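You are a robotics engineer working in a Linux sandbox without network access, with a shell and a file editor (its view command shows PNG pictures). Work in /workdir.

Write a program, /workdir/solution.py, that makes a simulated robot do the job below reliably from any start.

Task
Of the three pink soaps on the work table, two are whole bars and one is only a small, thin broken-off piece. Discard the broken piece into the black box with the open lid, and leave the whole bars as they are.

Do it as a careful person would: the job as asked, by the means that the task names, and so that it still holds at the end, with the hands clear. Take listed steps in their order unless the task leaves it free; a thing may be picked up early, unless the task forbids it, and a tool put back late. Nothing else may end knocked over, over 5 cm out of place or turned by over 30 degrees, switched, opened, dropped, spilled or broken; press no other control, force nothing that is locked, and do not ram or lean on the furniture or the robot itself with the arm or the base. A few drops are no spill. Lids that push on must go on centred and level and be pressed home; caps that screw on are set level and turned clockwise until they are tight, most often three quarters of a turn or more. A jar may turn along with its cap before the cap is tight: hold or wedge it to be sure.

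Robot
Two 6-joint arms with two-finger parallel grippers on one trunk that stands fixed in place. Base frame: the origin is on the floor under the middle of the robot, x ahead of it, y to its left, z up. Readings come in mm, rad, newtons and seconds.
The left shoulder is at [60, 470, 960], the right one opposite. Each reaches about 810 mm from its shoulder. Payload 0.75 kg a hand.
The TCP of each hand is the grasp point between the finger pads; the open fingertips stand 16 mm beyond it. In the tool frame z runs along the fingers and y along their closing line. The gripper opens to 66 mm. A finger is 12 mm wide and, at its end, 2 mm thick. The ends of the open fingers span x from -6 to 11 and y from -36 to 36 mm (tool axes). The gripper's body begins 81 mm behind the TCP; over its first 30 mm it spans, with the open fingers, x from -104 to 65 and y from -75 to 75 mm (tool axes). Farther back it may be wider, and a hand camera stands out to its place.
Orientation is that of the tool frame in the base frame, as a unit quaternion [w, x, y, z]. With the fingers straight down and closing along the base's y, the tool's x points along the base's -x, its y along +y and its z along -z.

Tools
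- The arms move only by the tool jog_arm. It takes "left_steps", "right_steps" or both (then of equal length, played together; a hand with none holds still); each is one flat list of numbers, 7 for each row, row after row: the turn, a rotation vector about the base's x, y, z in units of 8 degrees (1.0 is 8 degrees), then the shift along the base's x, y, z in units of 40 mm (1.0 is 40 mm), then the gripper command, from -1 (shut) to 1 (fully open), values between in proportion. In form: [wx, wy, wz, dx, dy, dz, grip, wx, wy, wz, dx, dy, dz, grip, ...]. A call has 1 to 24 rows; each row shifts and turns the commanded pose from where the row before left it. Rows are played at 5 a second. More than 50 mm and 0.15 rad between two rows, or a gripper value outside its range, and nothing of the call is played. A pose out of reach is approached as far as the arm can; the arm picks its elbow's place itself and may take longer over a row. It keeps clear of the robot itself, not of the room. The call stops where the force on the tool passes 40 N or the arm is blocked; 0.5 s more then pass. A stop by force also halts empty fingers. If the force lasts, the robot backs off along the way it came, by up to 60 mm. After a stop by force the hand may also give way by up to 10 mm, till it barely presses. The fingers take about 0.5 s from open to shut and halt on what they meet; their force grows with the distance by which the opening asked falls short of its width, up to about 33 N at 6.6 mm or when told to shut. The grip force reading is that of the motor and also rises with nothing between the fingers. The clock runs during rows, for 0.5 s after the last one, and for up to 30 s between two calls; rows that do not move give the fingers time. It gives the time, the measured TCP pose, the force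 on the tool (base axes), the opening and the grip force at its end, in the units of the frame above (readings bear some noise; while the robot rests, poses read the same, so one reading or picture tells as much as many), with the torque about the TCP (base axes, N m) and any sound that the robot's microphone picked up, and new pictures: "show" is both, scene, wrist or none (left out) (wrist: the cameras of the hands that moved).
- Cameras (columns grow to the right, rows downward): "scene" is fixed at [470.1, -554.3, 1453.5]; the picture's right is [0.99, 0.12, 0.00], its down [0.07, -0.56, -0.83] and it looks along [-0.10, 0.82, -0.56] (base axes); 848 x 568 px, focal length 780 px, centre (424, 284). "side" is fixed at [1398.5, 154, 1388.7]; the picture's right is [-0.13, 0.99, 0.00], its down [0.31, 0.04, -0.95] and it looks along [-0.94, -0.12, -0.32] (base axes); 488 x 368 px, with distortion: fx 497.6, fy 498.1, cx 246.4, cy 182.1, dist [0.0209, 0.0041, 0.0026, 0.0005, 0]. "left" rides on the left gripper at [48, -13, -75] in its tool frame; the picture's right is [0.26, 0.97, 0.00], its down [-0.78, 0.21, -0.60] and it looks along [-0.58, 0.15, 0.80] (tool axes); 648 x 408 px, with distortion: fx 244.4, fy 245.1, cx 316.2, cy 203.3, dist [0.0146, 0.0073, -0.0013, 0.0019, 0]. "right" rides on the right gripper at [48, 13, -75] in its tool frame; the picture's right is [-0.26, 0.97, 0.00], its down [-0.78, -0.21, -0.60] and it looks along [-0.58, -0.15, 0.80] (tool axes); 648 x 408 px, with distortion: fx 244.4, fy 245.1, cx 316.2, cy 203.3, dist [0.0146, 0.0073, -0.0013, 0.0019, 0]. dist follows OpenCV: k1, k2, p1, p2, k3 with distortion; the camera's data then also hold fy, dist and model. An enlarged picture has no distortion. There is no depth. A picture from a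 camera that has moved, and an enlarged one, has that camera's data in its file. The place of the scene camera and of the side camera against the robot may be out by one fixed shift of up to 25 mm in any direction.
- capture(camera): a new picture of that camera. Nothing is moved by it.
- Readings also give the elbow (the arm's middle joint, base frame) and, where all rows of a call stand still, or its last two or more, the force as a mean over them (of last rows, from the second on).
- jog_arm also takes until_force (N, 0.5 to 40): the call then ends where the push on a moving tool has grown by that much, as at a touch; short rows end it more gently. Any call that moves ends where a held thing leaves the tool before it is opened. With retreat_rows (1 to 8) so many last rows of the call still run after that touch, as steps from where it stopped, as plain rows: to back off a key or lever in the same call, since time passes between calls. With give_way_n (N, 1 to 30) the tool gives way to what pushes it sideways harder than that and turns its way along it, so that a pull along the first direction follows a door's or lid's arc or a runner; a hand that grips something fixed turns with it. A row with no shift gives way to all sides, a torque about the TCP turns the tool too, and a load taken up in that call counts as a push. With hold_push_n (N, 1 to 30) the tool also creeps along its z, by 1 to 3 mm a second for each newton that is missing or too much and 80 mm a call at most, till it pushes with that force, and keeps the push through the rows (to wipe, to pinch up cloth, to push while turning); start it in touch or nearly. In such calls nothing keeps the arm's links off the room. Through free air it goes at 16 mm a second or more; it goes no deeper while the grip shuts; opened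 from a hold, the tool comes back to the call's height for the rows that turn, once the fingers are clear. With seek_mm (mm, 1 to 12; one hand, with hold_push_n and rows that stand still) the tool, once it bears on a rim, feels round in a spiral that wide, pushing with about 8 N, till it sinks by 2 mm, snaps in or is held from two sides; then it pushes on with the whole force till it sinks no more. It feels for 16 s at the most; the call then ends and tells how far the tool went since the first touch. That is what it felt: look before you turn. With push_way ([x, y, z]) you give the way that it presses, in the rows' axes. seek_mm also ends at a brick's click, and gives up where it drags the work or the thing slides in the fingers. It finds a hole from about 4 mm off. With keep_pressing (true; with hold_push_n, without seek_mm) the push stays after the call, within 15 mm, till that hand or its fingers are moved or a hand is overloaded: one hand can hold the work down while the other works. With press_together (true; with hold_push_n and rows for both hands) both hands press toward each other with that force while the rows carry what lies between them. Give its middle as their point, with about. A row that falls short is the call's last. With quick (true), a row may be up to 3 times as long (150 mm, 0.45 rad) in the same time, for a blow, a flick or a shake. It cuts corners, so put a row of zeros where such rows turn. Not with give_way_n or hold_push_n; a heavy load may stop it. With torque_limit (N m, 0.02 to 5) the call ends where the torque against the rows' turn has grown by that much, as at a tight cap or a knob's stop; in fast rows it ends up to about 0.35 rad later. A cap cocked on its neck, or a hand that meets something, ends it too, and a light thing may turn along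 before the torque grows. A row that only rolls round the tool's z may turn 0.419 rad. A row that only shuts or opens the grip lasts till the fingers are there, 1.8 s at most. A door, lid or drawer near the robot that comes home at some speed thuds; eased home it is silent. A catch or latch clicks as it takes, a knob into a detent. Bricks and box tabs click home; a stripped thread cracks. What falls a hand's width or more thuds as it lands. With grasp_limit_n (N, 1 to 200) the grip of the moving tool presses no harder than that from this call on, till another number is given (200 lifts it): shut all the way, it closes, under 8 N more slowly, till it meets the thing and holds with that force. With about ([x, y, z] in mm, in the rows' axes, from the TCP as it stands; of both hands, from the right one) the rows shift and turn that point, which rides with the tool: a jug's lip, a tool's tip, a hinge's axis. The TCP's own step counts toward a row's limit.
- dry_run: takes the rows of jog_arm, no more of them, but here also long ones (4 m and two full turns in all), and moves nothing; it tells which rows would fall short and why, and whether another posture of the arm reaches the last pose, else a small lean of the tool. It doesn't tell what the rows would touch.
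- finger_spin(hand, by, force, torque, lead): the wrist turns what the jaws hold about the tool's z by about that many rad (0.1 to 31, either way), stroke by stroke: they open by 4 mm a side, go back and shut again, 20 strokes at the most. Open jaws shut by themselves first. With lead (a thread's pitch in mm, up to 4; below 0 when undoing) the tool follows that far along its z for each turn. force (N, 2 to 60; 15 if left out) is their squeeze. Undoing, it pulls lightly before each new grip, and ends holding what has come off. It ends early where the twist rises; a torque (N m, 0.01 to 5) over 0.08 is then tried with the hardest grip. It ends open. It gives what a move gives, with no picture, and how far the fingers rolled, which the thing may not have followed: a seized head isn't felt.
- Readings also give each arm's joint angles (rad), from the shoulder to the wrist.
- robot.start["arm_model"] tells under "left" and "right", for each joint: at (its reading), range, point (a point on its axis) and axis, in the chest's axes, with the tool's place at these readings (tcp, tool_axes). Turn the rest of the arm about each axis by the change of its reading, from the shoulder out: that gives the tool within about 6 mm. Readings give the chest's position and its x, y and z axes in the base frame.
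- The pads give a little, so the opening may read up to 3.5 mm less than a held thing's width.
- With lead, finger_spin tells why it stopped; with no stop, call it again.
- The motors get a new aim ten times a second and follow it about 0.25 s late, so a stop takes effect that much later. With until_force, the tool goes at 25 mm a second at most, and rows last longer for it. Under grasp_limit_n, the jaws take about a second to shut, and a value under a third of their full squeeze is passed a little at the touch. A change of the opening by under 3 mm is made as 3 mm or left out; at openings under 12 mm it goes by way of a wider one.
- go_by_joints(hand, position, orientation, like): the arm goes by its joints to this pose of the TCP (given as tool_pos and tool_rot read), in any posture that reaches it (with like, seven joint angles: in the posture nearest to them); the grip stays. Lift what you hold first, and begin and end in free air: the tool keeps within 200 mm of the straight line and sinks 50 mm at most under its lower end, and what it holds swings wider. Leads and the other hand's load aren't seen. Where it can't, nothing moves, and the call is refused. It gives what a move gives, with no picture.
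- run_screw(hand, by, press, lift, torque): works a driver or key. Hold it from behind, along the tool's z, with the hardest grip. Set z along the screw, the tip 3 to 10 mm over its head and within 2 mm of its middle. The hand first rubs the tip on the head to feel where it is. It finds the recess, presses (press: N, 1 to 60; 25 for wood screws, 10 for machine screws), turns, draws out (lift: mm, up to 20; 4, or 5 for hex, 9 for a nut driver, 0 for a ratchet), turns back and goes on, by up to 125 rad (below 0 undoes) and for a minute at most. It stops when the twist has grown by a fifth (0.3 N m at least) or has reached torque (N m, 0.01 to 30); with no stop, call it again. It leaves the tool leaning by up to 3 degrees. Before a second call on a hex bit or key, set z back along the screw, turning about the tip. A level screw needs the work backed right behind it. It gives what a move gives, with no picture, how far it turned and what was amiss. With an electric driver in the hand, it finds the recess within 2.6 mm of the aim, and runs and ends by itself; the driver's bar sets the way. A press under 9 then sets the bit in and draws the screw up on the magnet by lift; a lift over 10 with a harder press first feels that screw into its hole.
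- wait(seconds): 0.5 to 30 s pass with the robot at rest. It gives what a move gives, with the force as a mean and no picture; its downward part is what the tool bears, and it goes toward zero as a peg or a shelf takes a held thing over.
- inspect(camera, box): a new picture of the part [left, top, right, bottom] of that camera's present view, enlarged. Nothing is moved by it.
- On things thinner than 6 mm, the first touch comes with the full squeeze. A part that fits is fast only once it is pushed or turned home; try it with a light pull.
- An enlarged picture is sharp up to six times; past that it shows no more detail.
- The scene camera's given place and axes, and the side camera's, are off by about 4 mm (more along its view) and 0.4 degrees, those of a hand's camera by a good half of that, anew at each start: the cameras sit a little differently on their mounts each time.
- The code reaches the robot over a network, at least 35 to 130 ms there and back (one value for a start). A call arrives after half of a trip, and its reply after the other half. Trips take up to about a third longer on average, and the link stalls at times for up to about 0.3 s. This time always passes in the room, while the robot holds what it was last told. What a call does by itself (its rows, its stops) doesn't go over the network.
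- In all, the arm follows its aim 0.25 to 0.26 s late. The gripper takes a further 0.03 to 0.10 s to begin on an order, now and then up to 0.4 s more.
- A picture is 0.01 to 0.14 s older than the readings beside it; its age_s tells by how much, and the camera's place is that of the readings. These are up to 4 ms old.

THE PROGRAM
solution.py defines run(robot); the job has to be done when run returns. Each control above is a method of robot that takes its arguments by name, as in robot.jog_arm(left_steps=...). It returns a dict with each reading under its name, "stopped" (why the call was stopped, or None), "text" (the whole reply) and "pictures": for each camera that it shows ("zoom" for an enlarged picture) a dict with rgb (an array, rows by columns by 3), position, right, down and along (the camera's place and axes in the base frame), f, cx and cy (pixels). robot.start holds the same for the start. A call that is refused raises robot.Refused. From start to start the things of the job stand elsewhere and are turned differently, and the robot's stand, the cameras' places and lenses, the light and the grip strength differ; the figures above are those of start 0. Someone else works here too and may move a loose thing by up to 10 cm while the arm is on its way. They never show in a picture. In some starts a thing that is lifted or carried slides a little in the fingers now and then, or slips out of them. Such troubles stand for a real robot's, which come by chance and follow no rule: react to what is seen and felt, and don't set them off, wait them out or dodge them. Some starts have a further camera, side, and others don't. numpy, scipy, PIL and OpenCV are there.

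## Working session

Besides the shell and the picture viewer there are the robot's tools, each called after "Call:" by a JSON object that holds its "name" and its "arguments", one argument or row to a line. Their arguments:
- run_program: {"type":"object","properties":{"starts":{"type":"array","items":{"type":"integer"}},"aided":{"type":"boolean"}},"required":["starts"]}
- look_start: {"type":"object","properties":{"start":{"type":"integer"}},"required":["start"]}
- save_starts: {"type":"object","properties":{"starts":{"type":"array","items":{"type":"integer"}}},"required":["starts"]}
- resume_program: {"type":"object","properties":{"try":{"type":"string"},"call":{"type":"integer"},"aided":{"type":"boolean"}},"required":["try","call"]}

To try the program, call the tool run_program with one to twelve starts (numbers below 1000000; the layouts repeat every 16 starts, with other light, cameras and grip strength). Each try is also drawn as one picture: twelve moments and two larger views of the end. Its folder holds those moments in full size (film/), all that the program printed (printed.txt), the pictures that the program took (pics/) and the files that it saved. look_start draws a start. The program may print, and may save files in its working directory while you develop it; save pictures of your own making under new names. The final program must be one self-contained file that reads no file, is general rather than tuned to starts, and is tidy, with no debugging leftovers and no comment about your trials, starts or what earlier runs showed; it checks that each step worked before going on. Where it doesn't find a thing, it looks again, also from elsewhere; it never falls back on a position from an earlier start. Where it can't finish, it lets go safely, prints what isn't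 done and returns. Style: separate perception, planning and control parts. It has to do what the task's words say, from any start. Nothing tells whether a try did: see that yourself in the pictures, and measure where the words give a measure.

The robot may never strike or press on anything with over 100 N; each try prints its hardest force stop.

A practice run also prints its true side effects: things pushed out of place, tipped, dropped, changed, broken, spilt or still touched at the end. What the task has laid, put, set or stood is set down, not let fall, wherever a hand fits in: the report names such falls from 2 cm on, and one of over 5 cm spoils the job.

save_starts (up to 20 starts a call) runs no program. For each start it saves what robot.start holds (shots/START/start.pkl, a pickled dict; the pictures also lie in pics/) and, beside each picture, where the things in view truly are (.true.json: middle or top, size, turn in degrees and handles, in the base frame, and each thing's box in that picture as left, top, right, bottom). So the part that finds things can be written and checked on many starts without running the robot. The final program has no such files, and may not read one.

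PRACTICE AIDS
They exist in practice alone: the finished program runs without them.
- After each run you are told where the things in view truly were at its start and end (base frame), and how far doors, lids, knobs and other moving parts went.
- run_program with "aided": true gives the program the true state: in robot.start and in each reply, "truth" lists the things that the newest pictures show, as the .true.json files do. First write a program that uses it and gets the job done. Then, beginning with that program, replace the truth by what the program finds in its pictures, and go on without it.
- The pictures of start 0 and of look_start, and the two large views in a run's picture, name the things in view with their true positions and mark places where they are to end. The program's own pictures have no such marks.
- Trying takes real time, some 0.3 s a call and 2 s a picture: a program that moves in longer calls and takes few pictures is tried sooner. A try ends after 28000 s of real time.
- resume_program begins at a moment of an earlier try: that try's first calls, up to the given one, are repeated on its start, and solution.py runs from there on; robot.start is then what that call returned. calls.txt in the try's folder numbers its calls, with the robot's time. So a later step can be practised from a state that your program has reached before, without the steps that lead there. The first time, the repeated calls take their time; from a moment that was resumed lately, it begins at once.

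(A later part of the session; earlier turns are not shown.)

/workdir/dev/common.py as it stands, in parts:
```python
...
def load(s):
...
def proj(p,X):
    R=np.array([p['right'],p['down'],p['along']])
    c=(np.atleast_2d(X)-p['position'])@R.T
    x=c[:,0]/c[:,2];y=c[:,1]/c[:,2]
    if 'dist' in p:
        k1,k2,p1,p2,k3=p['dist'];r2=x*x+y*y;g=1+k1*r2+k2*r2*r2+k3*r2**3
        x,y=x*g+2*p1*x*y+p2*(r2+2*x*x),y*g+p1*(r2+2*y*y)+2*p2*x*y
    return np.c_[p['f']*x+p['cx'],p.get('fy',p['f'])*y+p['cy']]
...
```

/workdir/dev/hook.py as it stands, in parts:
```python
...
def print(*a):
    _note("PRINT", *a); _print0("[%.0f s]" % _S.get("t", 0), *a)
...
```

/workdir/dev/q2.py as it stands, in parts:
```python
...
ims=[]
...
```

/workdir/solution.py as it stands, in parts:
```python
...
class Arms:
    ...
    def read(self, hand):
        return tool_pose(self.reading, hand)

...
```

View /workdir/dev/inbox_022.png

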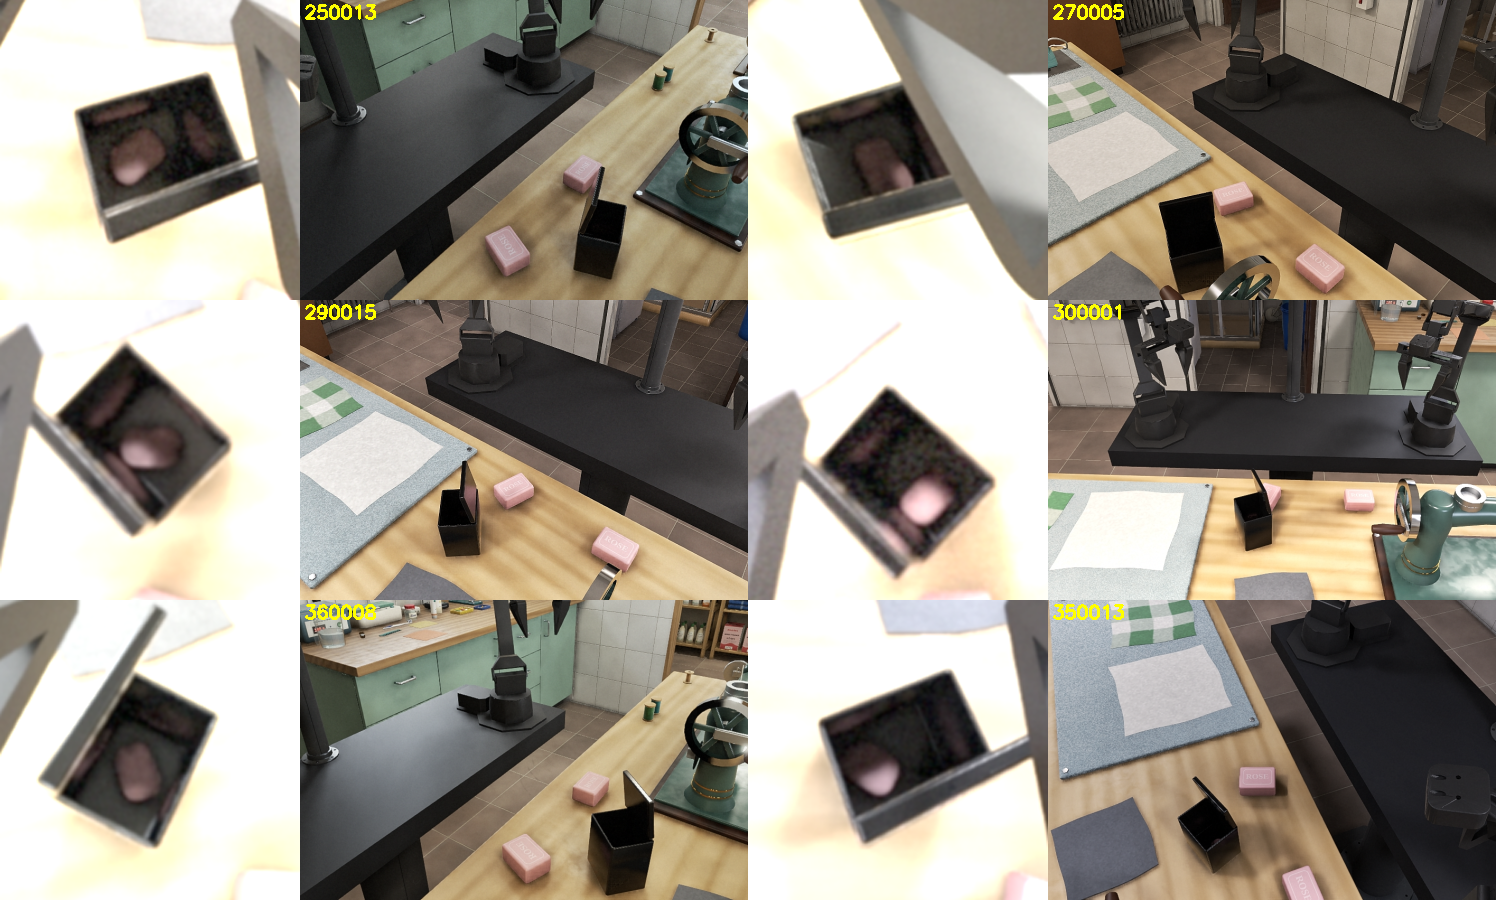

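Call:
{"name": "run_program", "arguments": {
  "starts": [510002,520007,530009,540011,550014,560013,570004,580012,590015,610010,620003,630001],
  "aided": false
}}

```text
start 510002: the program ran to its end; ended at 101 s after 54 calls; force stops 0; side effects: none; picture: runs/023_start510002/film.png
truly, at the start (base frame, mm): soap end middle [438.0, 92.0, 847.0], turned 127.0 degrees; cotton pad box middle [571.0, 100.0, 891.0], turned -118.0 degrees; soap bar middle [450.0, 180.0, 858.0], turned 90.0 degrees; soap bar middle [450.0, -70.0, 858.0], turned 160.0 degrees; cotton pad box lid middle [591.0, 89.0, 984.0], turned to 80.0 degrees (shut 0.0, open 80.0); sewing machine stitch length dial middle [620.0, 285.0, 950.0], turned to 0.0 degrees (shut 0.0, open 120.0); sewing machine crank middle [680.0, 217.0, 1040.0], turned to -0.0 degrees (shut 0.0, open 360.0)
truly, at the end (base frame, mm): soap end middle [561.0, 88.0, 851.0], turned -175.0 degrees; cotton pad box middle [570.0, 100.0, 891.0], turned -118.0 degrees; soap bar middle [450.0, 180.0, 858.0], turned 90.0 degrees; sewing machine stitch length dial middle [620.0, 285.0, 950.0], turned to 0.0 degrees (shut 0.0, open 120.0); soap bar middle [450.0, -70.0, 858.0], turned 160.0 degrees; cotton pad box lid middle [590.0, 89.0, 984.0], turned to 80.0 degrees (shut 0.0, open 80.0); sewing machine crank middle [680.0, 217.0, 1040.0], turned to -0.0 degrees (shut 0.0, open 360.0); linen napkin middle [569.0, -429.0, 852.0], its own corners [[709.0, -558.0, 853.0], [699.0, -298.0, 853.0], [436.0, -304.0, 853.0], [446.0, -564.0, 853.0]], 100% lying open; thread spool middle [420.0, 620.0, 865.0], turned 90.0 degrees
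truly, parts that move: cotton pad box lid turns from 0 (shut) to 80 (open) degrees: 80 at the start, 80 to 80 on the way, 80 at the end; sewing machine stitch length dial turns from 0 (shut) to 120 (open) degrees: 0 at the start, 0 to 0 on the way, 0 at the end; sewing machine crank turns from 0 (shut) to 360 (open) degrees: -0 at the start, -0 to -0 on the way, -0 at the end; work table notions top drawer slides from 0 (shut) to 350 (open) mm: 0 at the start, 0 to 0 on the way, 0 at the end; needle bar slides from 0 (shut) to 22 (open) mm: 0 at the start, 0 to 0 on the way, 0 at the end; presser foot slides from 0 (shut) to 25 (open) mm: 0 at the start, 0 to 0 on the way, 0 at the end
Done: the broken piece lies in the box, and the hands are clear.

start 520007: the program ran to its end; ended at 87 s after 52 calls; force stops 0; side effects: none; picture: runs/023_start520007/film.png
truly, at the start (base frame, mm): soap end middle [362.0, 97.0, 847.0], turned -62.0 degrees; cotton pad box middle [573.0, -144.0, 891.0], turned -13.0 degrees; soap bar middle [400.0, -70.0, 858.0], turned 160.0 degrees; soap bar middle [400.0, 180.0, 858.0], turned 90.0 degrees; cotton pad box lid middle [578.0, -122.0, 984.0], turned to 80.0 degrees (shut 0.0, open 80.0); sewing machine crank middle [630.0, 217.0, 1040.0], turned to -0.0 degrees (shut 0.0, open 360.0); sewing machine stitch length dial middle [570.0, 285.0, 950.0], turned to 0.0 degrees (shut 0.0, open 120.0)
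truly, at the end (base frame, mm): soap end middle [572.0, -153.0, 851.0], turned 136.0 degrees; cotton pad box middle [573.0, -144.0, 891.0], turned -12.0 degrees; soap bar middle [400.0, 180.0, 858.0], turned 90.0 degrees; sewing machine stitch length dial middle [570.0, 285.0, 950.0], turned to 0.0 degrees (shut 0.0, open 120.0); sewing machine crank middle [630.0, 217.0, 1040.0], turned to -0.0 degrees (shut 0.0, open 360.0); cotton pad box lid middle [578.0, -122.0, 984.0], turned to 80.0 degrees (shut 0.0, open 80.0); soap bar middle [400.0, -70.0, 858.0], turned 160.0 degrees; linen napkin middle [519.0, -429.0, 852.0], its own corners [[659.0, -558.0, 853.0], [649.0, -298.0, 853.0], [386.0, -304.0, 853.0], [396.0, -564.0, 853.0]], 100% lying open; thread spool middle [370.0, 620.0, 865.0], turned 90.0 degrees; presser foot middle [634.0, 536.0, 1060.0], slid to 0.0 (shut 0.0, open 25.0)
truly, parts that move: cotton pad box lid turns from 0 (shut) to 80 (open) degrees: 80 at the start, 80 to 80 on the way, 80 at the end; sewing machine crank turns from 0 (shut) to 360 (open) degrees: -0 at the start, -0 to -0 on the way, -0 at the end; sewing machine stitch length dial turns from 0 (shut) to 120 (open) degrees: 0 at the start, 0 to 0 on the way, 0 at the end; presser foot slides from 0 (shut) to 25 (open) mm: 0 at the start, 0 to 0 on the way, 0 at the end; work table notions top drawer slides from 0 (shut) to 350 (open) mm: 0 at the start, 0 to 0 on the way, 0 at the end
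Done: the broken piece lies in the box, and the hands are clear.

start 530009: the program ran to its end; ended at 90 s after 51 calls; force stops 0; side effects: none; picture: runs/023_start530009/film.png
truly, at the start (base frame, mm): soap end middle [364.0, 78.0, 847.0], turned -151.0 degrees; cotton pad box middle [567.0, 0.0, 891.0], turned -134.0 degrees; soap bar middle [400.0, 180.0, 858.0], turned 90.0 degrees; soap bar middle [400.0, -70.0, 858.0], turned 160.0 degrees; sewing machine crank middle [630.0, 217.0, 1040.0], turned to -0.0 degrees (shut 0.0, open 360.0); sewing machine stitch length dial middle [570.0, 285.0, 950.0], turned to 0.0 degrees (shut 0.0, open 120.0); cotton pad box lid middle [583.0, -16.0, 984.0], turned to 80.0 degrees (shut 0.0, open 80.0)
truly, at the end (base frame, mm): cotton pad box middle [567.0, 0.0, 891.0], turned -134.0 degrees; soap bar middle [400.0, 180.0, 858.0], turned 90.0 degrees; sewing machine stitch length dial middle [570.0, 285.0, 950.0], turned to 0.0 degrees (shut 0.0, open 120.0); sewing machine crank middle [630.0, 217.0, 1040.0], turned to -0.0 degrees (shut 0.0, open 360.0); soap bar middle [400.0, -70.0, 858.0], turned 160.0 degrees; linen napkin middle [519.0, -429.0, 852.0], its own corners [[659.0, -558.0, 853.0], [649.0, -298.0, 853.0], [386.0, -304.0, 853.0], [396.0, -564.0, 853.0]], 100% lying open; thread spool middle [370.0, 620.0, 865.0], turned 90.0 degrees; presser foot middle [634.0, 536.0, 1060.0], slid to 0.0 (shut 0.0, open 25.0)
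truly, parts that move: sewing machine crank turns from 0 (shut) to 360 (open) degrees: -0 at the start, -0 to -0 on the way, -0 at the end; sewing machine stitch length dial turns from 0 (shut) to 120 (open) degrees: 0 at the start, 0 to 0 on the way, 0 at the end; cotton pad box lid turns from 0 (shut) to 80 (open) degrees: 80 at the start, 80 to 80 on the way, 80 at the end; presser foot slides from 0 (shut) to 25 (open) mm: 0 at the start, 0 to 0 on the way, 0 at the end; work table notions top drawer slides from 0 (shut) to 350 (open) mm: 0 at the start, 0 to 0 on the way, 0 at the end; needle bar slides from 0 (shut) to 22 (open) mm: 0 at the start, 0 to 0 on the way, 0 at the end
Done: the broken piece lies in the box, and the hands are clear.

start 540011: the program ran to its end; ended at 88 s after 53 calls; force stops 0; side effects: none; picture: runs/023_start540011/film.png
truly, at the start (base frame, mm): soap end middle [485.0, 11.0, 847.0], turned -97.0 degrees; cotton pad box middle [561.0, -155.0, 891.0], turned -56.0 degrees; soap bar middle [400.0, -120.0, 858.0], turned 160.0 degrees; soap bar middle [400.0, 130.0, 858.0], turned 90.0 degrees; cotton pad box lid middle [580.0, -142.0, 984.0], turned to 80.0 degrees (shut 0.0, open 80.0); sewing machine crank middle [630.0, 168.0, 1040.0], turned to -0.0 degrees (shut 0.0, open 360.0); sewing machine stitch length dial middle [570.0, 235.0, 950.0], turned to 0.0 degrees (shut 0.0, open 120.0)
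truly, at the end (base frame, mm): cotton pad box middle [561.0, -155.0, 891.0], turned -56.0 degrees; soap bar middle [400.0, 130.0, 858.0], turned 90.0 degrees; sewing machine stitch length dial middle [570.0, 235.0, 950.0], turned to 0.0 degrees (shut 0.0, open 120.0); soap bar middle [400.0, -120.0, 858.0], turned 160.0 degrees; cotton pad box lid middle [580.0, -142.0, 984.0], turned to 80.0 degrees (shut 0.0, open 80.0); thread spool middle [370.0, 570.0, 865.0], turned 90.0 degrees; sewing machine crank middle [630.0, 168.0, 1040.0], turned to -0.0 degrees (shut 0.0, open 360.0); presser foot middle [633.0, 486.0, 1060.0], slid to 0.0 (shut 0.0, open 25.0); linen napkin middle [519.0, -478.0, 852.0], its own corners [[659.0, -608.0, 853.0], [649.0, -347.0, 853.0], [386.0, -354.0, 853.0], [396.0, -614.0, 853.0]], 100% lying open; needle bar middle [612.0, 486.0, 955.0], slid to 0.0 (shut 0.0, open 22.0); thread spool middle [370.0, 625.0, 865.0], turned 90.0 degrees
truly, parts that move: cotton pad box lid turns from 0 (shut) to 80 (open) degrees: 80 at the start, 80 to 80 on the way, 80 at the end; sewing machine crank turns from 0 (shut) to 360 (open) degrees: -0 at the start, -0 to -0 on the way, -0 at the end; sewing machine stitch length dial turns from 0 (shut) to 120 (open) degrees: 0 at the start, 0 to 0 on the way, 0 at the end; presser foot slides from 0 (shut) to 25 (open) mm: 0 at the start, 0 to 0 on the way, 0 at the end; needle bar slides from 0 (shut) to 22 (open) mm: 0 at the start, 0 to 0 on the way, 0 at the end; work table notions top drawer slides from 0 (shut) to 350 (open) mm: 0 at the start, 0 to 0 on the way, 0 at the end
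Done: the broken piece lies in the box, and the hands are clear.

start 550014: the program ran to its end; ended at 109 s after 66 calls; force stops 0; side effects: none; picture: runs/023_start550014/film.png
truly, at the start (base frame, mm): soap end middle [452.0, 84.0, 847.0], turned 79.0 degrees; cotton pad box middle [535.0, -97.0, 891.0], turned -103.0 degrees; cotton pad box lid middle [557.0, -102.0, 984.0], turned to 80.0 degrees (shut 0.0, open 80.0); soap bar middle [400.0, -70.0, 858.0], turned 160.0 degrees; soap bar middle [400.0, 180.0, 858.0], turned 90.0 degrees; sewing machine crank middle [630.0, 217.0, 1040.0], turned to -0.0 degrees (shut 0.0, open 360.0); sewing machine stitch length dial middle [570.0, 285.0, 950.0], turned to 0.0 degrees (shut 0.0, open 120.0); linen napkin middle [519.0, -429.0, 852.0], its own corners [[659.0, -558.0, 853.0], [649.0, -298.0, 853.0], [386.0, -304.0, 853.0], [396.0, -564.0, 853.0]], 100% lying open
truly, at the end (base frame, mm): soap end middle [517.0, -98.0, 860.0], turned 97.0 degrees; cotton pad box middle [535.0, -98.0, 891.0], turned -102.0 degrees; soap bar middle [400.0, 180.0, 858.0], turned 90.0 degrees; sewing machine stitch length dial middle [570.0, 285.0, 950.0], turned to 0.0 degrees (shut 0.0, open 120.0); sewing machine crank middle [630.0, 217.0, 1040.0], turned to -0.0 degrees (shut 0.0, open 360.0); cotton pad box lid middle [557.0, -102.0, 984.0], turned to 80.0 degrees (shut 0.0, open 80.0); soap bar middle [400.0, -70.0, 858.0], turned 160.0 degrees; linen napkin middle [519.0, -429.0, 852.0], its own corners [[659.0, -558.0, 853.0], [649.0, -298.0, 853.0], [386.0, -304.0, 853.0], [396.0, -564.0, 853.0]], 100% lying open; presser foot middle [634.0, 536.0, 1060.0], slid to 0.0 (shut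 0.0, open 25.0); thread spool middle [370.0, 620.0, 865.0], turned 90.0 degrees
truly, parts that move: cotton pad box lid turns from 0 (shut) to 80 (open) degrees: 80 at the start, 80 to 80 on the way, 80 at the end; sewing machine crank turns from 0 (shut) to 360 (open) degrees: -0 at the start, -0 to -0 on the way, -0 at the end; sewing machine stitch length dial turns from 0 (shut) to 120 (open) degrees: 0 at the start, 0 to 0 on the way, 0 at the end; presser foot slides from 0 (shut) to 25 (open) mm: 0 at the start, 0 to 0 on the way, 0 at the end; needle bar slides from 0 (shut) to 22 (open) mm: 0 at the start, 0 to 0 on the way, 0 at the end; work table notions top drawer slides from 0 (shut) to 350 (open) mm: 0 at the start, 0 to 0 on the way, 0 at the end
Done: the broken piece lies in the box, and the hands are clear.

start 560013: the program ran to its end; ended at 118 s after 68 calls; force stops 0; side effects: none; picture: runs/023_start560013/film.png
truly, at the start (base frame, mm): soap end middle [424.0, 28.0, 847.0], turned -154.0 degrees; cotton pad box middle [525.0, 34.0, 891.0], turned 112.0 degrees; soap bar middle [400.0, 180.0, 858.0], turned 90.0 degrees; cotton pad box lid middle [504.0, 25.0, 984.0], turned to 80.0 degrees (shut 0.0, open 80.0); soap bar middle [400.0, -70.0, 858.0], turned 160.0 degrees; sewing machine stitch length dial middle [570.0, 285.0, 950.0], turned to 0.0 degrees (shut 0.0, open 120.0); sewing machine crank middle [630.0, 217.0, 1040.0], turned to -0.0 degrees (shut 0.0, open 360.0)
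truly, at the end (base frame, mm): soap end middle [514.0, 34.0, 851.0], turned 85.0 degrees; cotton pad box middle [522.0, 33.0, 891.0], turned 114.0 degrees; soap bar middle [400.0, 180.0, 858.0], turned 90.0 degrees; sewing machine stitch length dial middle [570.0, 285.0, 950.0], turned to 0.0 degrees (shut 0.0, open 120.0); sewing machine crank middle [630.0, 217.0, 1040.0], turned to -0.0 degrees (shut 0.0, open 360.0); soap bar middle [400.0, -70.0, 858.0], turned 160.0 degrees; linen napkin middle [519.0, -429.0, 852.0], its own corners [[659.0, -558.0, 853.0], [649.0, -298.0, 853.0], [386.0, -304.0, 853.0], [396.0, -564.0, 853.0]], 100% lying open; cotton pad box lid middle [501.0, 24.0, 984.0], turned to 79.9 degrees (shut 0.0, open 80.0); presser foot middle [634.0, 536.0, 1060.0], slid to 0.0 (shut 0.0, open 25.0); thread spool middle [370.0, 620.0, 865.0], turned 90.0 degrees
truly, parts that move: cotton pad box lid turns from 0 (shut) to 80 (open) degrees: 80 at the start, 79.9 to 80 on the way, 79.9 at the end; sewing machine stitch length dial turns from 0 (shut) to 120 (open) degrees: 0 at the start, 0 to 0 on the way, 0 at the end; sewing machine crank turns from 0 (shut) to 360 (open) degrees: -0 at the start, -0 to -0 on the way, -0 at the end; presser foot slides from 0 (shut) to 25 (open) mm: 0 at the start, 0 to 0 on the way, 0 at the end; work table notions top drawer slides from 0 (shut) to 350 (open) mm: 0 at the start, 0 to 0 on the way, 0 at the end; needle bar slides from 0 (shut) to 22 (open) mm: 0 at the start, 0 to 0 on the way, 0 at the end
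Setback: the piece is no longer where it was.
Done: the broken piece lies in the box, and the hands are clear.

start 570004: the program ran to its end; ended at 86 s after 53 calls; force stops 0; side effects: none; picture: runs/023_start570004/film.png
truly, at the start (base frame, mm): soap end middle [559.0, 101.0, 847.0], turned 55.0 degrees; cotton pad box middle [605.0, -91.0, 891.0], turned -74.0 degrees; soap bar middle [450.0, 180.0, 858.0], turned 90.0 degrees; soap bar middle [450.0, -70.0, 858.0], turned 160.0 degrees; cotton pad box lid middle [627.0, -85.0, 984.0], turned to 80.0 degrees (shut 0.0, open 80.0); sewing machine stitch length dial middle [620.0, 285.0, 950.0], turned to 0.0 degrees (shut 0.0, open 120.0); sewing machine crank middle [680.0, 217.0, 1040.0], turned to -0.0 degrees (shut 0.0, open 360.0)
truly, at the end (base frame, mm): soap end middle [606.0, -122.0, 860.0], turned -170.0 degrees; cotton pad box middle [606.0, -91.0, 891.0], turned -74.0 degrees; soap bar middle [450.0, 180.0, 858.0], turned 90.0 degrees; sewing machine stitch length dial middle [620.0, 285.0, 950.0], turned to 0.0 degrees (shut 0.0, open 120.0); soap bar middle [450.0, -70.0, 858.0], turned 160.0 degrees; linen napkin middle [569.0, -429.0, 852.0], its own corners [[709.0, -558.0, 853.0], [699.0, -298.0, 853.0], [436.0, -304.0, 853.0], [446.0, -564.0, 853.0]], 100% lying open; sewing machine crank middle [680.0, 217.0, 1040.0], turned to -0.0 degrees (shut 0.0, open 360.0)
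truly, parts that move: cotton pad box lid turns from 0 (shut) to 80 (open) degrees: 80 at the start, 80 to 80 on the way, 80 at the end; sewing machine stitch length dial turns from 0 (shut) to 120 (open) degrees: 0 at the start, 0 to 0 on the way, 0 at the end; sewing machine crank turns from 0 (shut) to 360 (open) degrees: -0 at the start, -0 to -0 on the way, -0 at the end; work table notions top drawer slides from 0 (shut) to 350 (open) mm: 0 at the start, 0 to 0 on the way, 0 at the end; needle bar slides from 0 (shut) to 22 (open) mm: 0 at the start, 0 to 0 on the way, 0 at the end; presser foot slides from 0 (shut) to 25 (open) mm: 0 at the start, 0 to 0 on the way, 0 at the end
Done: the broken piece lies in the box, and the hands are clear.

start 580012: the program ran to its end; ended at 137 s after 68 calls; force stops 0; side effects: none; picture: runs/023_start580012/film.png
truly, at the start (base frame, mm): soap end middle [470.0, 61.0, 847.0], turned -19.0 degrees; cotton pad box middle [599.0, 0.0, 891.0], turned 35.0 degrees; soap bar middle [450.0, 180.0, 858.0], turned 90.0 degrees; soap bar middle [450.0, -70.0, 858.0], turned 160.0 degrees; cotton pad box lid middle [586.0, 19.0, 984.0], turned to 80.0 degrees (shut 0.0, open 80.0); sewing machine stitch length dial middle [620.0, 285.0, 950.0], turned to 0.0 degrees (shut 0.0, open 120.0); sewing machine crank middle [680.0, 217.0, 1040.0], turned to -0.0 degrees (shut 0.0, open 360.0)
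truly, at the end (base frame, mm): cotton pad box middle [596.0, -3.0, 891.0], turned 34.0 degrees; soap bar middle [450.0, 180.0, 858.0], turned 90.0 degrees; sewing machine stitch length dial middle [620.0, 285.0, 950.0], turned to 0.0 degrees (shut 0.0, open 120.0); soap bar middle [450.0, -70.0, 858.0], turned 160.0 degrees; sewing machine crank middle [680.0, 217.0, 1040.0], turned to -0.0 degrees (shut 0.0, open 360.0); thread spool middle [420.0, 620.0, 865.0], turned 90.0 degrees; linen napkin middle [569.0, -429.0, 852.0], its own corners [[709.0, -558.0, 853.0], [699.0, -298.0, 853.0], [436.0, -304.0, 853.0], [446.0, -564.0, 853.0]], 100% lying open
truly, parts that move: cotton pad box lid turns from 0 (shut) to 80 (open) degrees: 80 at the start, 80 to 80 on the way, 80 at the end; sewing machine stitch length dial turns from 0 (shut) to 120 (open) degrees: 0 at the start, 0 to 0 on the way, 0 at the end; sewing machine crank turns from 0 (shut) to 360 (open) degrees: -0 at the start, -0 to -0 on the way, -0 at the end; work table notions top drawer slides from 0 (shut) to 350 (open) mm: 0 at the start, 0 to 0 on the way, 0 at the end; needle bar slides from 0 (shut) to 22 (open) mm: 0 at the start, 0 to 0 on the way, 0 at the end
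Setback: the piece is no longer where it was.
Done: the broken piece lies in the box, and the hands are clear.

start 590015: the program ran to its end; ended at 126 s after 71 calls; force stops 0; side effects: none; picture: runs/023_start590015/film.png
truly, at the start (base frame, mm): soap end middle [531.0, 64.0, 847.0], turned -172.0 degrees; cotton pad box middle [549.0, -84.0, 891.0], turned 40.0 degrees; thread spool middle [370.0, 675.0, 865.0], turned 90.0 degrees; thread spool middle [370.0, 620.0, 865.0], turned 90.0 degrees; soap bar middle [400.0, -70.0, 858.0], turned 160.0 degrees; cotton pad box lid middle [534.0, -67.0, 984.0], turned to 80.0 degrees (shut 0.0, open 80.0); presser foot middle [634.0, 536.0, 1060.0], slid to 0.0 (shut 0.0, open 25.0); winder crank middle [566.0, 843.0, 950.0], turned to -0.0 degrees (shut 0.0, open 360.0); needle bar middle [612.0, 536.0, 955.0], slid to 0.0 (shut 0.0, open 22.0); soap bar middle [400.0, 180.0, 858.0], turned 90.0 degrees
truly, at the end (base frame, mm): cotton pad box middle [550.0, -85.0, 891.0], turned 40.0 degrees; soap bar middle [400.0, 180.0, 858.0], turned 90.0 degrees; sewing machine stitch length dial middle [570.0, 285.0, 950.0], turned to 0.0 degrees (shut 0.0, open 120.0); sewing machine crank middle [630.0, 217.0, 1040.0], turned to -0.0 degrees (shut 0.0, open 360.0); cotton pad box lid middle [535.0, -68.0, 984.0], turned to 80.0 degrees (shut 0.0, open 80.0); linen napkin middle [519.0, -429.0, 852.0], its own corners [[659.0, -558.0, 853.0], [649.0, -298.0, 853.0], [386.0, -304.0, 853.0], [396.0, -564.0, 853.0]], 100% lying open; soap bar middle [400.0, -70.0, 858.0], turned 160.0 degrees; thread spool middle [370.0, 620.0, 865.0], turned 90.0 degrees; presser foot middle [634.0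, 536.0, 1060.0], slid to 0.0 (shut 0.0, open 25.0)
truly, parts that move: cotton pad box lid turns from 0 (shut) to 80 (open) degrees: 80 at the start, 80 to 80 on the way, 80 at the end; presser foot slides from 0 (shut) to 25 (open) mm: 0 at the start, 0 to 0 on the way, 0 at the end; winder crank turns from 0 (shut) to 360 (open) degrees: -0 at the start, -0 to -0 on the way, -0 at the end; needle bar slides from 0 (shut) to 22 (open) mm: 0 at the start, 0 to 0 on the way, 0 at the end; sewing machine stitch length dial turns from 0 (shut) to 120 (open) degrees: 0 at the start, 0 to 0 on the way, 0 at the end; sewing machine crank turns from 0 (shut) to 360 (open) degrees: -0 at the start, -0 to -0 on the way, -0 at the end; work table notions top drawer slides from 0 (shut) to 350 (open) mm: 0 at the start, 0 to 0 on the way, 0 at the end
Done: the broken piece lies in the box, and the hands are clear.

start 610010: the program ran to its end; ended at 94 s after 59 calls; force stops 0; side effects: none; picture: runs/023_start610010/film.png
truly, at the start (base frame, mm): soap end middle [368.0, 43.0, 847.0], turned -125.0 degrees; cotton pad box middle [528.0, -94.0, 891.0], turned 125.0 degrees; cotton pad box lid middle [509.0, -107.0, 984.0], turned to 80.0 degrees (shut 0.0, open 80.0); soap bar middle [400.0, 180.0, 858.0], turned 90.0 degrees; soap bar middle [400.0, -70.0, 858.0], turned 160.0 degrees; sewing machine crank middle [630.0, 218.0, 1040.0], turned to -0.0 degrees (shut 0.0, open 360.0); sewing machine stitch length dial middle [570.0, 285.0, 950.0], turned to 0.0 degrees (shut 0.0, open 120.0)
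truly, at the end (base frame, mm): soap end middle [526.0, -93.0, 851.0], turned -36.0 degrees; cotton pad box middle [527.0, -93.0, 891.0], turned 126.0 degrees; soap bar middle [400.0, 180.0, 858.0], turned 90.0 degrees; sewing machine stitch length dial middle [570.0, 285.0, 950.0], turned to 0.0 degrees (shut 0.0, open 120.0); cotton pad box lid middle [508.0, -106.0, 984.0], turned to 80.0 degrees (shut 0.0, open 80.0); sewing machine crank middle [630.0, 218.0, 1040.0], turned to -0.0 degrees (shut 0.0, open 360.0); soap bar middle [400.0, -70.0, 858.0], turned 160.0 degrees; linen napkin middle [519.0, -428.0, 852.0], its own corners [[659.0, -558.0, 853.0], [649.0, -297.0, 853.0], [386.0, -304.0, 853.0], [396.0, -564.0, 853.0]], 100% lying open; presser foot middle [633.0, 536.0, 1060.0], slid to 0.0 (shut 0.0, open 25.0); needle bar middle [612.0, 536.0, 955.0], slid to 0.0 (shut 0.0, open 22.0)
truly, parts that move: cotton pad box lid turns from 0 (shut) to 80 (open) degrees: 80 at the start, 80 to 80 on the way, 80 at the end; sewing machine crank turns from 0 (shut) to 360 (open) degrees: -0 at the start, -0 to -0 on the way, -0 at the end; sewing machine stitch length dial turns from 0 (shut) to 120 (open) degrees: 0 at the start, 0 to 0 on the way, 0 at the end; presser foot slides from 0 (shut) to 25 (open) mm: 0 at the start, 0 to 0 on the way, 0 at the end; needle bar slides from 0 (shut) to 22 (open) mm: 0 at the start, 0 to 0 on the way, 0 at the end; work table notions top drawer slides from 0 (shut) to 350 (open) mm: 0 at the start, 0 to 0 on the way, 0 at the end
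Done: the broken piece lies in the box, and the hands are clear.

start 620003: the program ran to its end; ended at 88 s after 58 calls; force stops 0; side effects: none; picture: runs/023_start620003/film.png
truly, at the start (base frame, mm): soap end middle [408.0, 116.0, 847.0], turned 47.0 degrees; cotton pad box middle [618.0, 159.0, 891.0], turned 15.0 degrees; soap bar middle [450.0, 230.0, 858.0], turned 90.0 degrees; cotton pad box lid middle [612.0, 181.0, 984.0], turned to 80.0 degrees (shut 0.0, open 80.0); soap bar middle [450.0, -20.0, 858.0], turned 160.0 degrees; sewing machine stitch length dial middle [620.0, 335.0, 950.0], turned to 0.0 degrees (shut 0.0, open 120.0); sewing machine crank middle [680.0, 267.0, 1040.0], turned to -0.0 degrees (shut 0.0, open 360.0); linen napkin middle [569.0, -379.0, 852.0], its own corners [[709.0, -508.0, 853.0], [699.0, -248.0, 853.0], [436.0, -254.0, 853.0], [446.0, -514.0, 853.0]], 100% lying open
truly, at the end (base frame, mm): cotton pad box middle [618.0, 158.0, 891.0], turned 15.0 degrees; soap bar middle [450.0, 230.0, 858.0], turned 90.0 degrees; cotton pad box lid middle [612.0, 180.0, 984.0], turned to 80.0 degrees (shut 0.0, open 80.0); sewing machine stitch length dial middle [620.0, 335.0, 950.0], turned to 0.0 degrees (shut 0.0, open 120.0); linen napkin middle [569.0, -379.0, 852.0], its own corners [[709.0, -508.0, 853.0], [699.0, -248.0, 853.0], [436.0, -254.0, 853.0], [446.0, -514.0, 853.0]], 100% lying open; sewing machine crank middle [680.0, 267.0, 1040.0], turned to -0.0 degrees (shut 0.0, open 360.0); soap bar middle [450.0, -20.0, 858.0], turned 160.0 degrees
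truly, parts that move: cotton pad box lid turns from 0 (shut) to 80 (open) degrees: 80 at the start, 80 to 80 on the way, 80 at the end; sewing machine stitch length dial turns from 0 (shut) to 120 (open) degrees: 0 at the start, 0 to 0 on the way, 0 at the end; sewing machine crank turns from 0 (shut) to 360 (open) degrees: -0 at the start, -0 to -0 on the way, -0 at the end; work table notions top drawer slides from 0 (shut) to 350 (open) mm: 0 at the start, 0 to 0 on the way, 0 at the end; presser foot slides from 0 (shut) to 25 (open) mm: 0 at the start, 0 to 0 on the way, 0 at the end
Done: the broken piece lies in the box, and the hands are clear.

start 630001: the program ran to its end; ended at 104 s after 57 calls; force stops 0; side effects: none; picture: runs/023_start630001/film.png
truly, at the start (base frame, mm): soap end middle [504.0, 0.0, 847.0], turned 19.0 degrees; cotton pad box middle [523.0, -99.0, 891.0], turned 23.0 degrees; cotton pad box lid middle [514.0, -78.0, 984.0], turned to 80.0 degrees (shut 0.0, open 80.0); soap bar middle [400.0, 180.0, 858.0], turned 90.0 degrees; soap bar middle [400.0, -70.0, 858.0], turned 160.0 degrees; sewing machine crank middle [630.0, 217.0, 1040.0], turned to -0.0 degrees (shut 0.0, open 360.0); sewing machine stitch length dial middle [570.0, 285.0, 950.0], turned to 0.0 degrees (shut 0.0, open 120.0); linen napkin middle [519.0, -429.0, 852.0], its own corners [[659.0, -558.0, 853.0], [649.0, -298.0, 853.0], [386.0, -304.0, 853.0], [396.0, -564.0, 853.0]], 100% lying open
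truly, at the end (base frame, mm): cotton pad box middle [523.0, -99.0, 891.0], turned 23.0 degrees; soap bar middle [400.0, 180.0, 858.0], turned 90.0 degrees; sewing machine stitch length dial middle [570.0, 285.0, 950.0], turned to 0.0 degrees (shut 0.0, open 120.0); cotton pad box lid middle [514.0, -78.0, 984.0], turned to 80.0 degrees (shut 0.0, open 80.0); sewing machine crank middle [630.0, 217.0, 1040.0], turned to -0.0 degrees (shut 0.0, open 360.0); soap bar middle [400.0, -70.0, 858.0], turned 160.0 degrees; linen napkin middle [519.0, -429.0, 852.0], its own corners [[659.0, -558.0, 853.0], [649.0, -298.0, 853.0], [386.0, -304.0, 853.0], [396.0, -564.0, 853.0]], 100% lying open; thread spool middle [370.0, 620.0, 865.0], turned 90.0 degrees; presser foot middle [634.0, 536.0, 1060.0], slid to 0.0 (shut 0.0, open 25.0); needle bar middle [612.0, 536.0, 955.0], slid to 0.0 (shut 0.0, open 22.0)
truly, parts that move: cotton pad box lid turns from 0 (shut) to 80 (open) degrees: 80 at the start, 80 to 80 on the way, 80 at the end; sewing machine crank turns from 0 (shut) to 360 (open) degrees: -0 at the start, -0 to -0 on the way, -0 at the end; sewing machine stitch length dial turns from 0 (shut) to 120 (open) degrees: 0 at the start, 0 to 0 on the way, 0 at the end; presser foot slides from 0 (shut) to 25 (open) mm: 0 at the start, 0 to 0 on the way, 0 at the end; needle bar slides from 0 (shut) to 22 (open) mm: 0 at the start, 0 to 0 on the way, 0 at the end; work table notions top drawer slides from 0 (shut) to 350 (open) mm: 0 at the start, 0 to 0 on the way, 0 at the end
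Done: the broken piece lies in the box, and the hands are clear.
```

```bash
cd /workdir && cmp solution.py dev/solution_final_candidate_3.py && echo same && python dev/inbox2.py dev/inbox_023.png 530009:567:0 540011:561:-155 580012:596:-3 590015:550:-85 620003:618:158 630001:523:-99; cat runs/02[23]_*/printed.txt | sort | uniq -c; python - <<'EOF'
import cv2,numpy as np,glob,json,sys
sys.path.insert(0,'dev')
from common import proj
rows=[]
for s,b in((560013,(525,34,930)),(580012,(599,0,930))):
    fs=sorted(glob.glob('runs/023_start%d/pics/*_scene.png'%s))[-7:]; ims=[]
    for f in fs:
        p=json.load(open(f[:-4]+'.json')); u=proj(p,np.array(b,float))[0].astype(int)
        a=cv2.copyMakeBorder(cv2.imread(f),150,150,150,150,0)[u[1]+150-130:u[1]+150+100,u[0]+150-75:u[0]+150+75]
        a=cv2.resize((255*(a/255.)**0.6).astype(np.uint8),None,fx=1.8,fy=1.8,interpolation=cv2.INTER_CUBIC)
        for x in range(0,270,30): cv2.line(a,(x,0),(x,414),(0,255,0),1) if x in(90,180) else None
        for y in (330,): cv2.line(a,(0,y),(270,y),(0,255,0),1)
        cv2.putText(a,'%d %s'%(s,f[-13:-10]),(4,18),0,0.55,(0,0,255),2); ims.append(a)
    rows.append(np.hstack(ims))
cv2.imwrite('dev/shift_023.png',np.vstack(rows))
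EOF
```

```text
same
     24 Done: the broken piece lies in the box, and the hands are clear.
      3 Setback: the piece is no longer where it was.
```

View /workdir/dev/inbox_023.png

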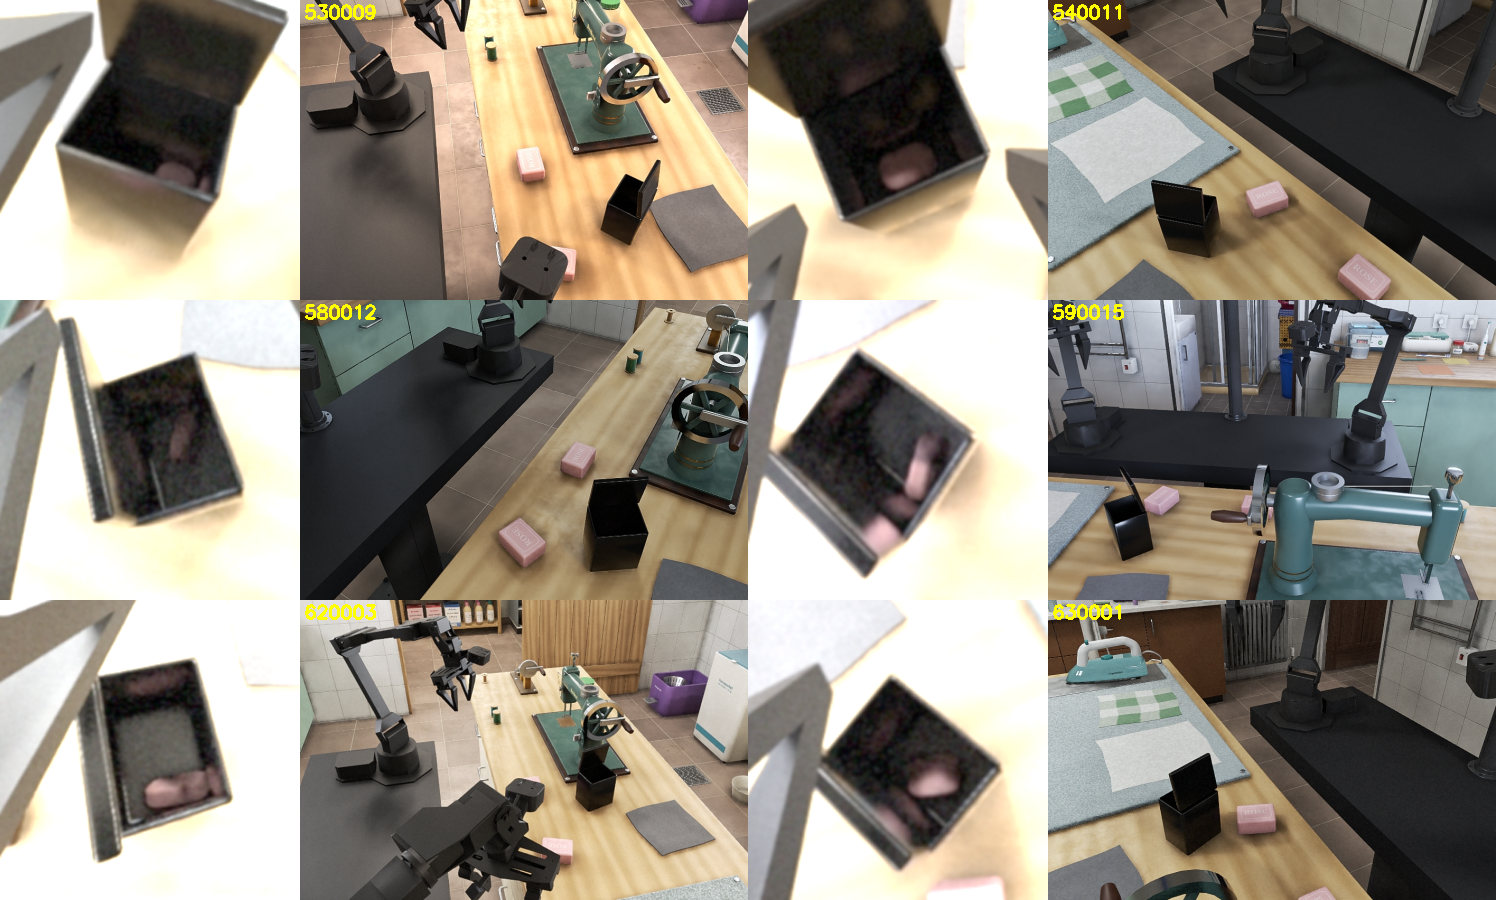

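View /workdir/dev/shift_023.png

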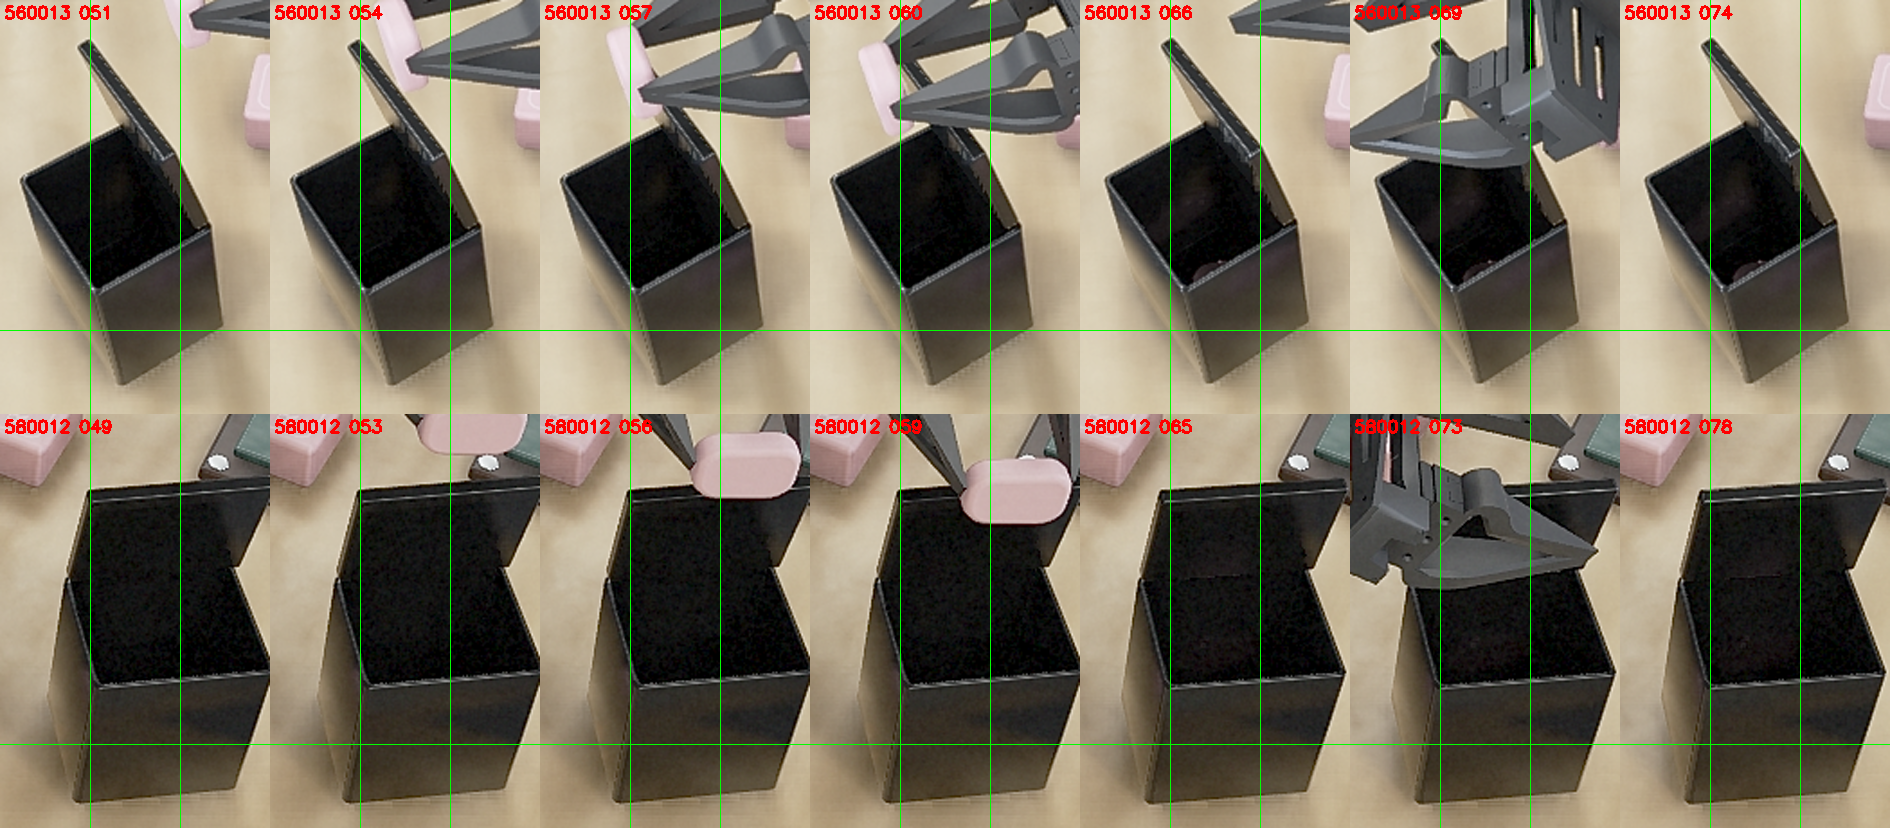

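```bash
cd /workdir && cmp solution.py dev/solution_final_candidate_3.py && echo identical && python -c "import ast;ast.parse(open('solution.py').read());print('parses')" && wc -l solution.py && grep -nE "^(import|from) " solution.py && (grep -nE "open\(|imwrite|imread|pickle|truth|np\.(load|save)" solution.py || echo "no file access or truth use")
```

```text
identical
parses
1558 solution.py
7:import itertools
8:from collections import Counter
9:from copy import copy
10:from dataclasses import dataclass, replace
12:import cv2
13:import numpy as np
14:from scipy.linalg import block_diag
15:from scipy.spatial.transform import Rotation
no file access or truth use
```

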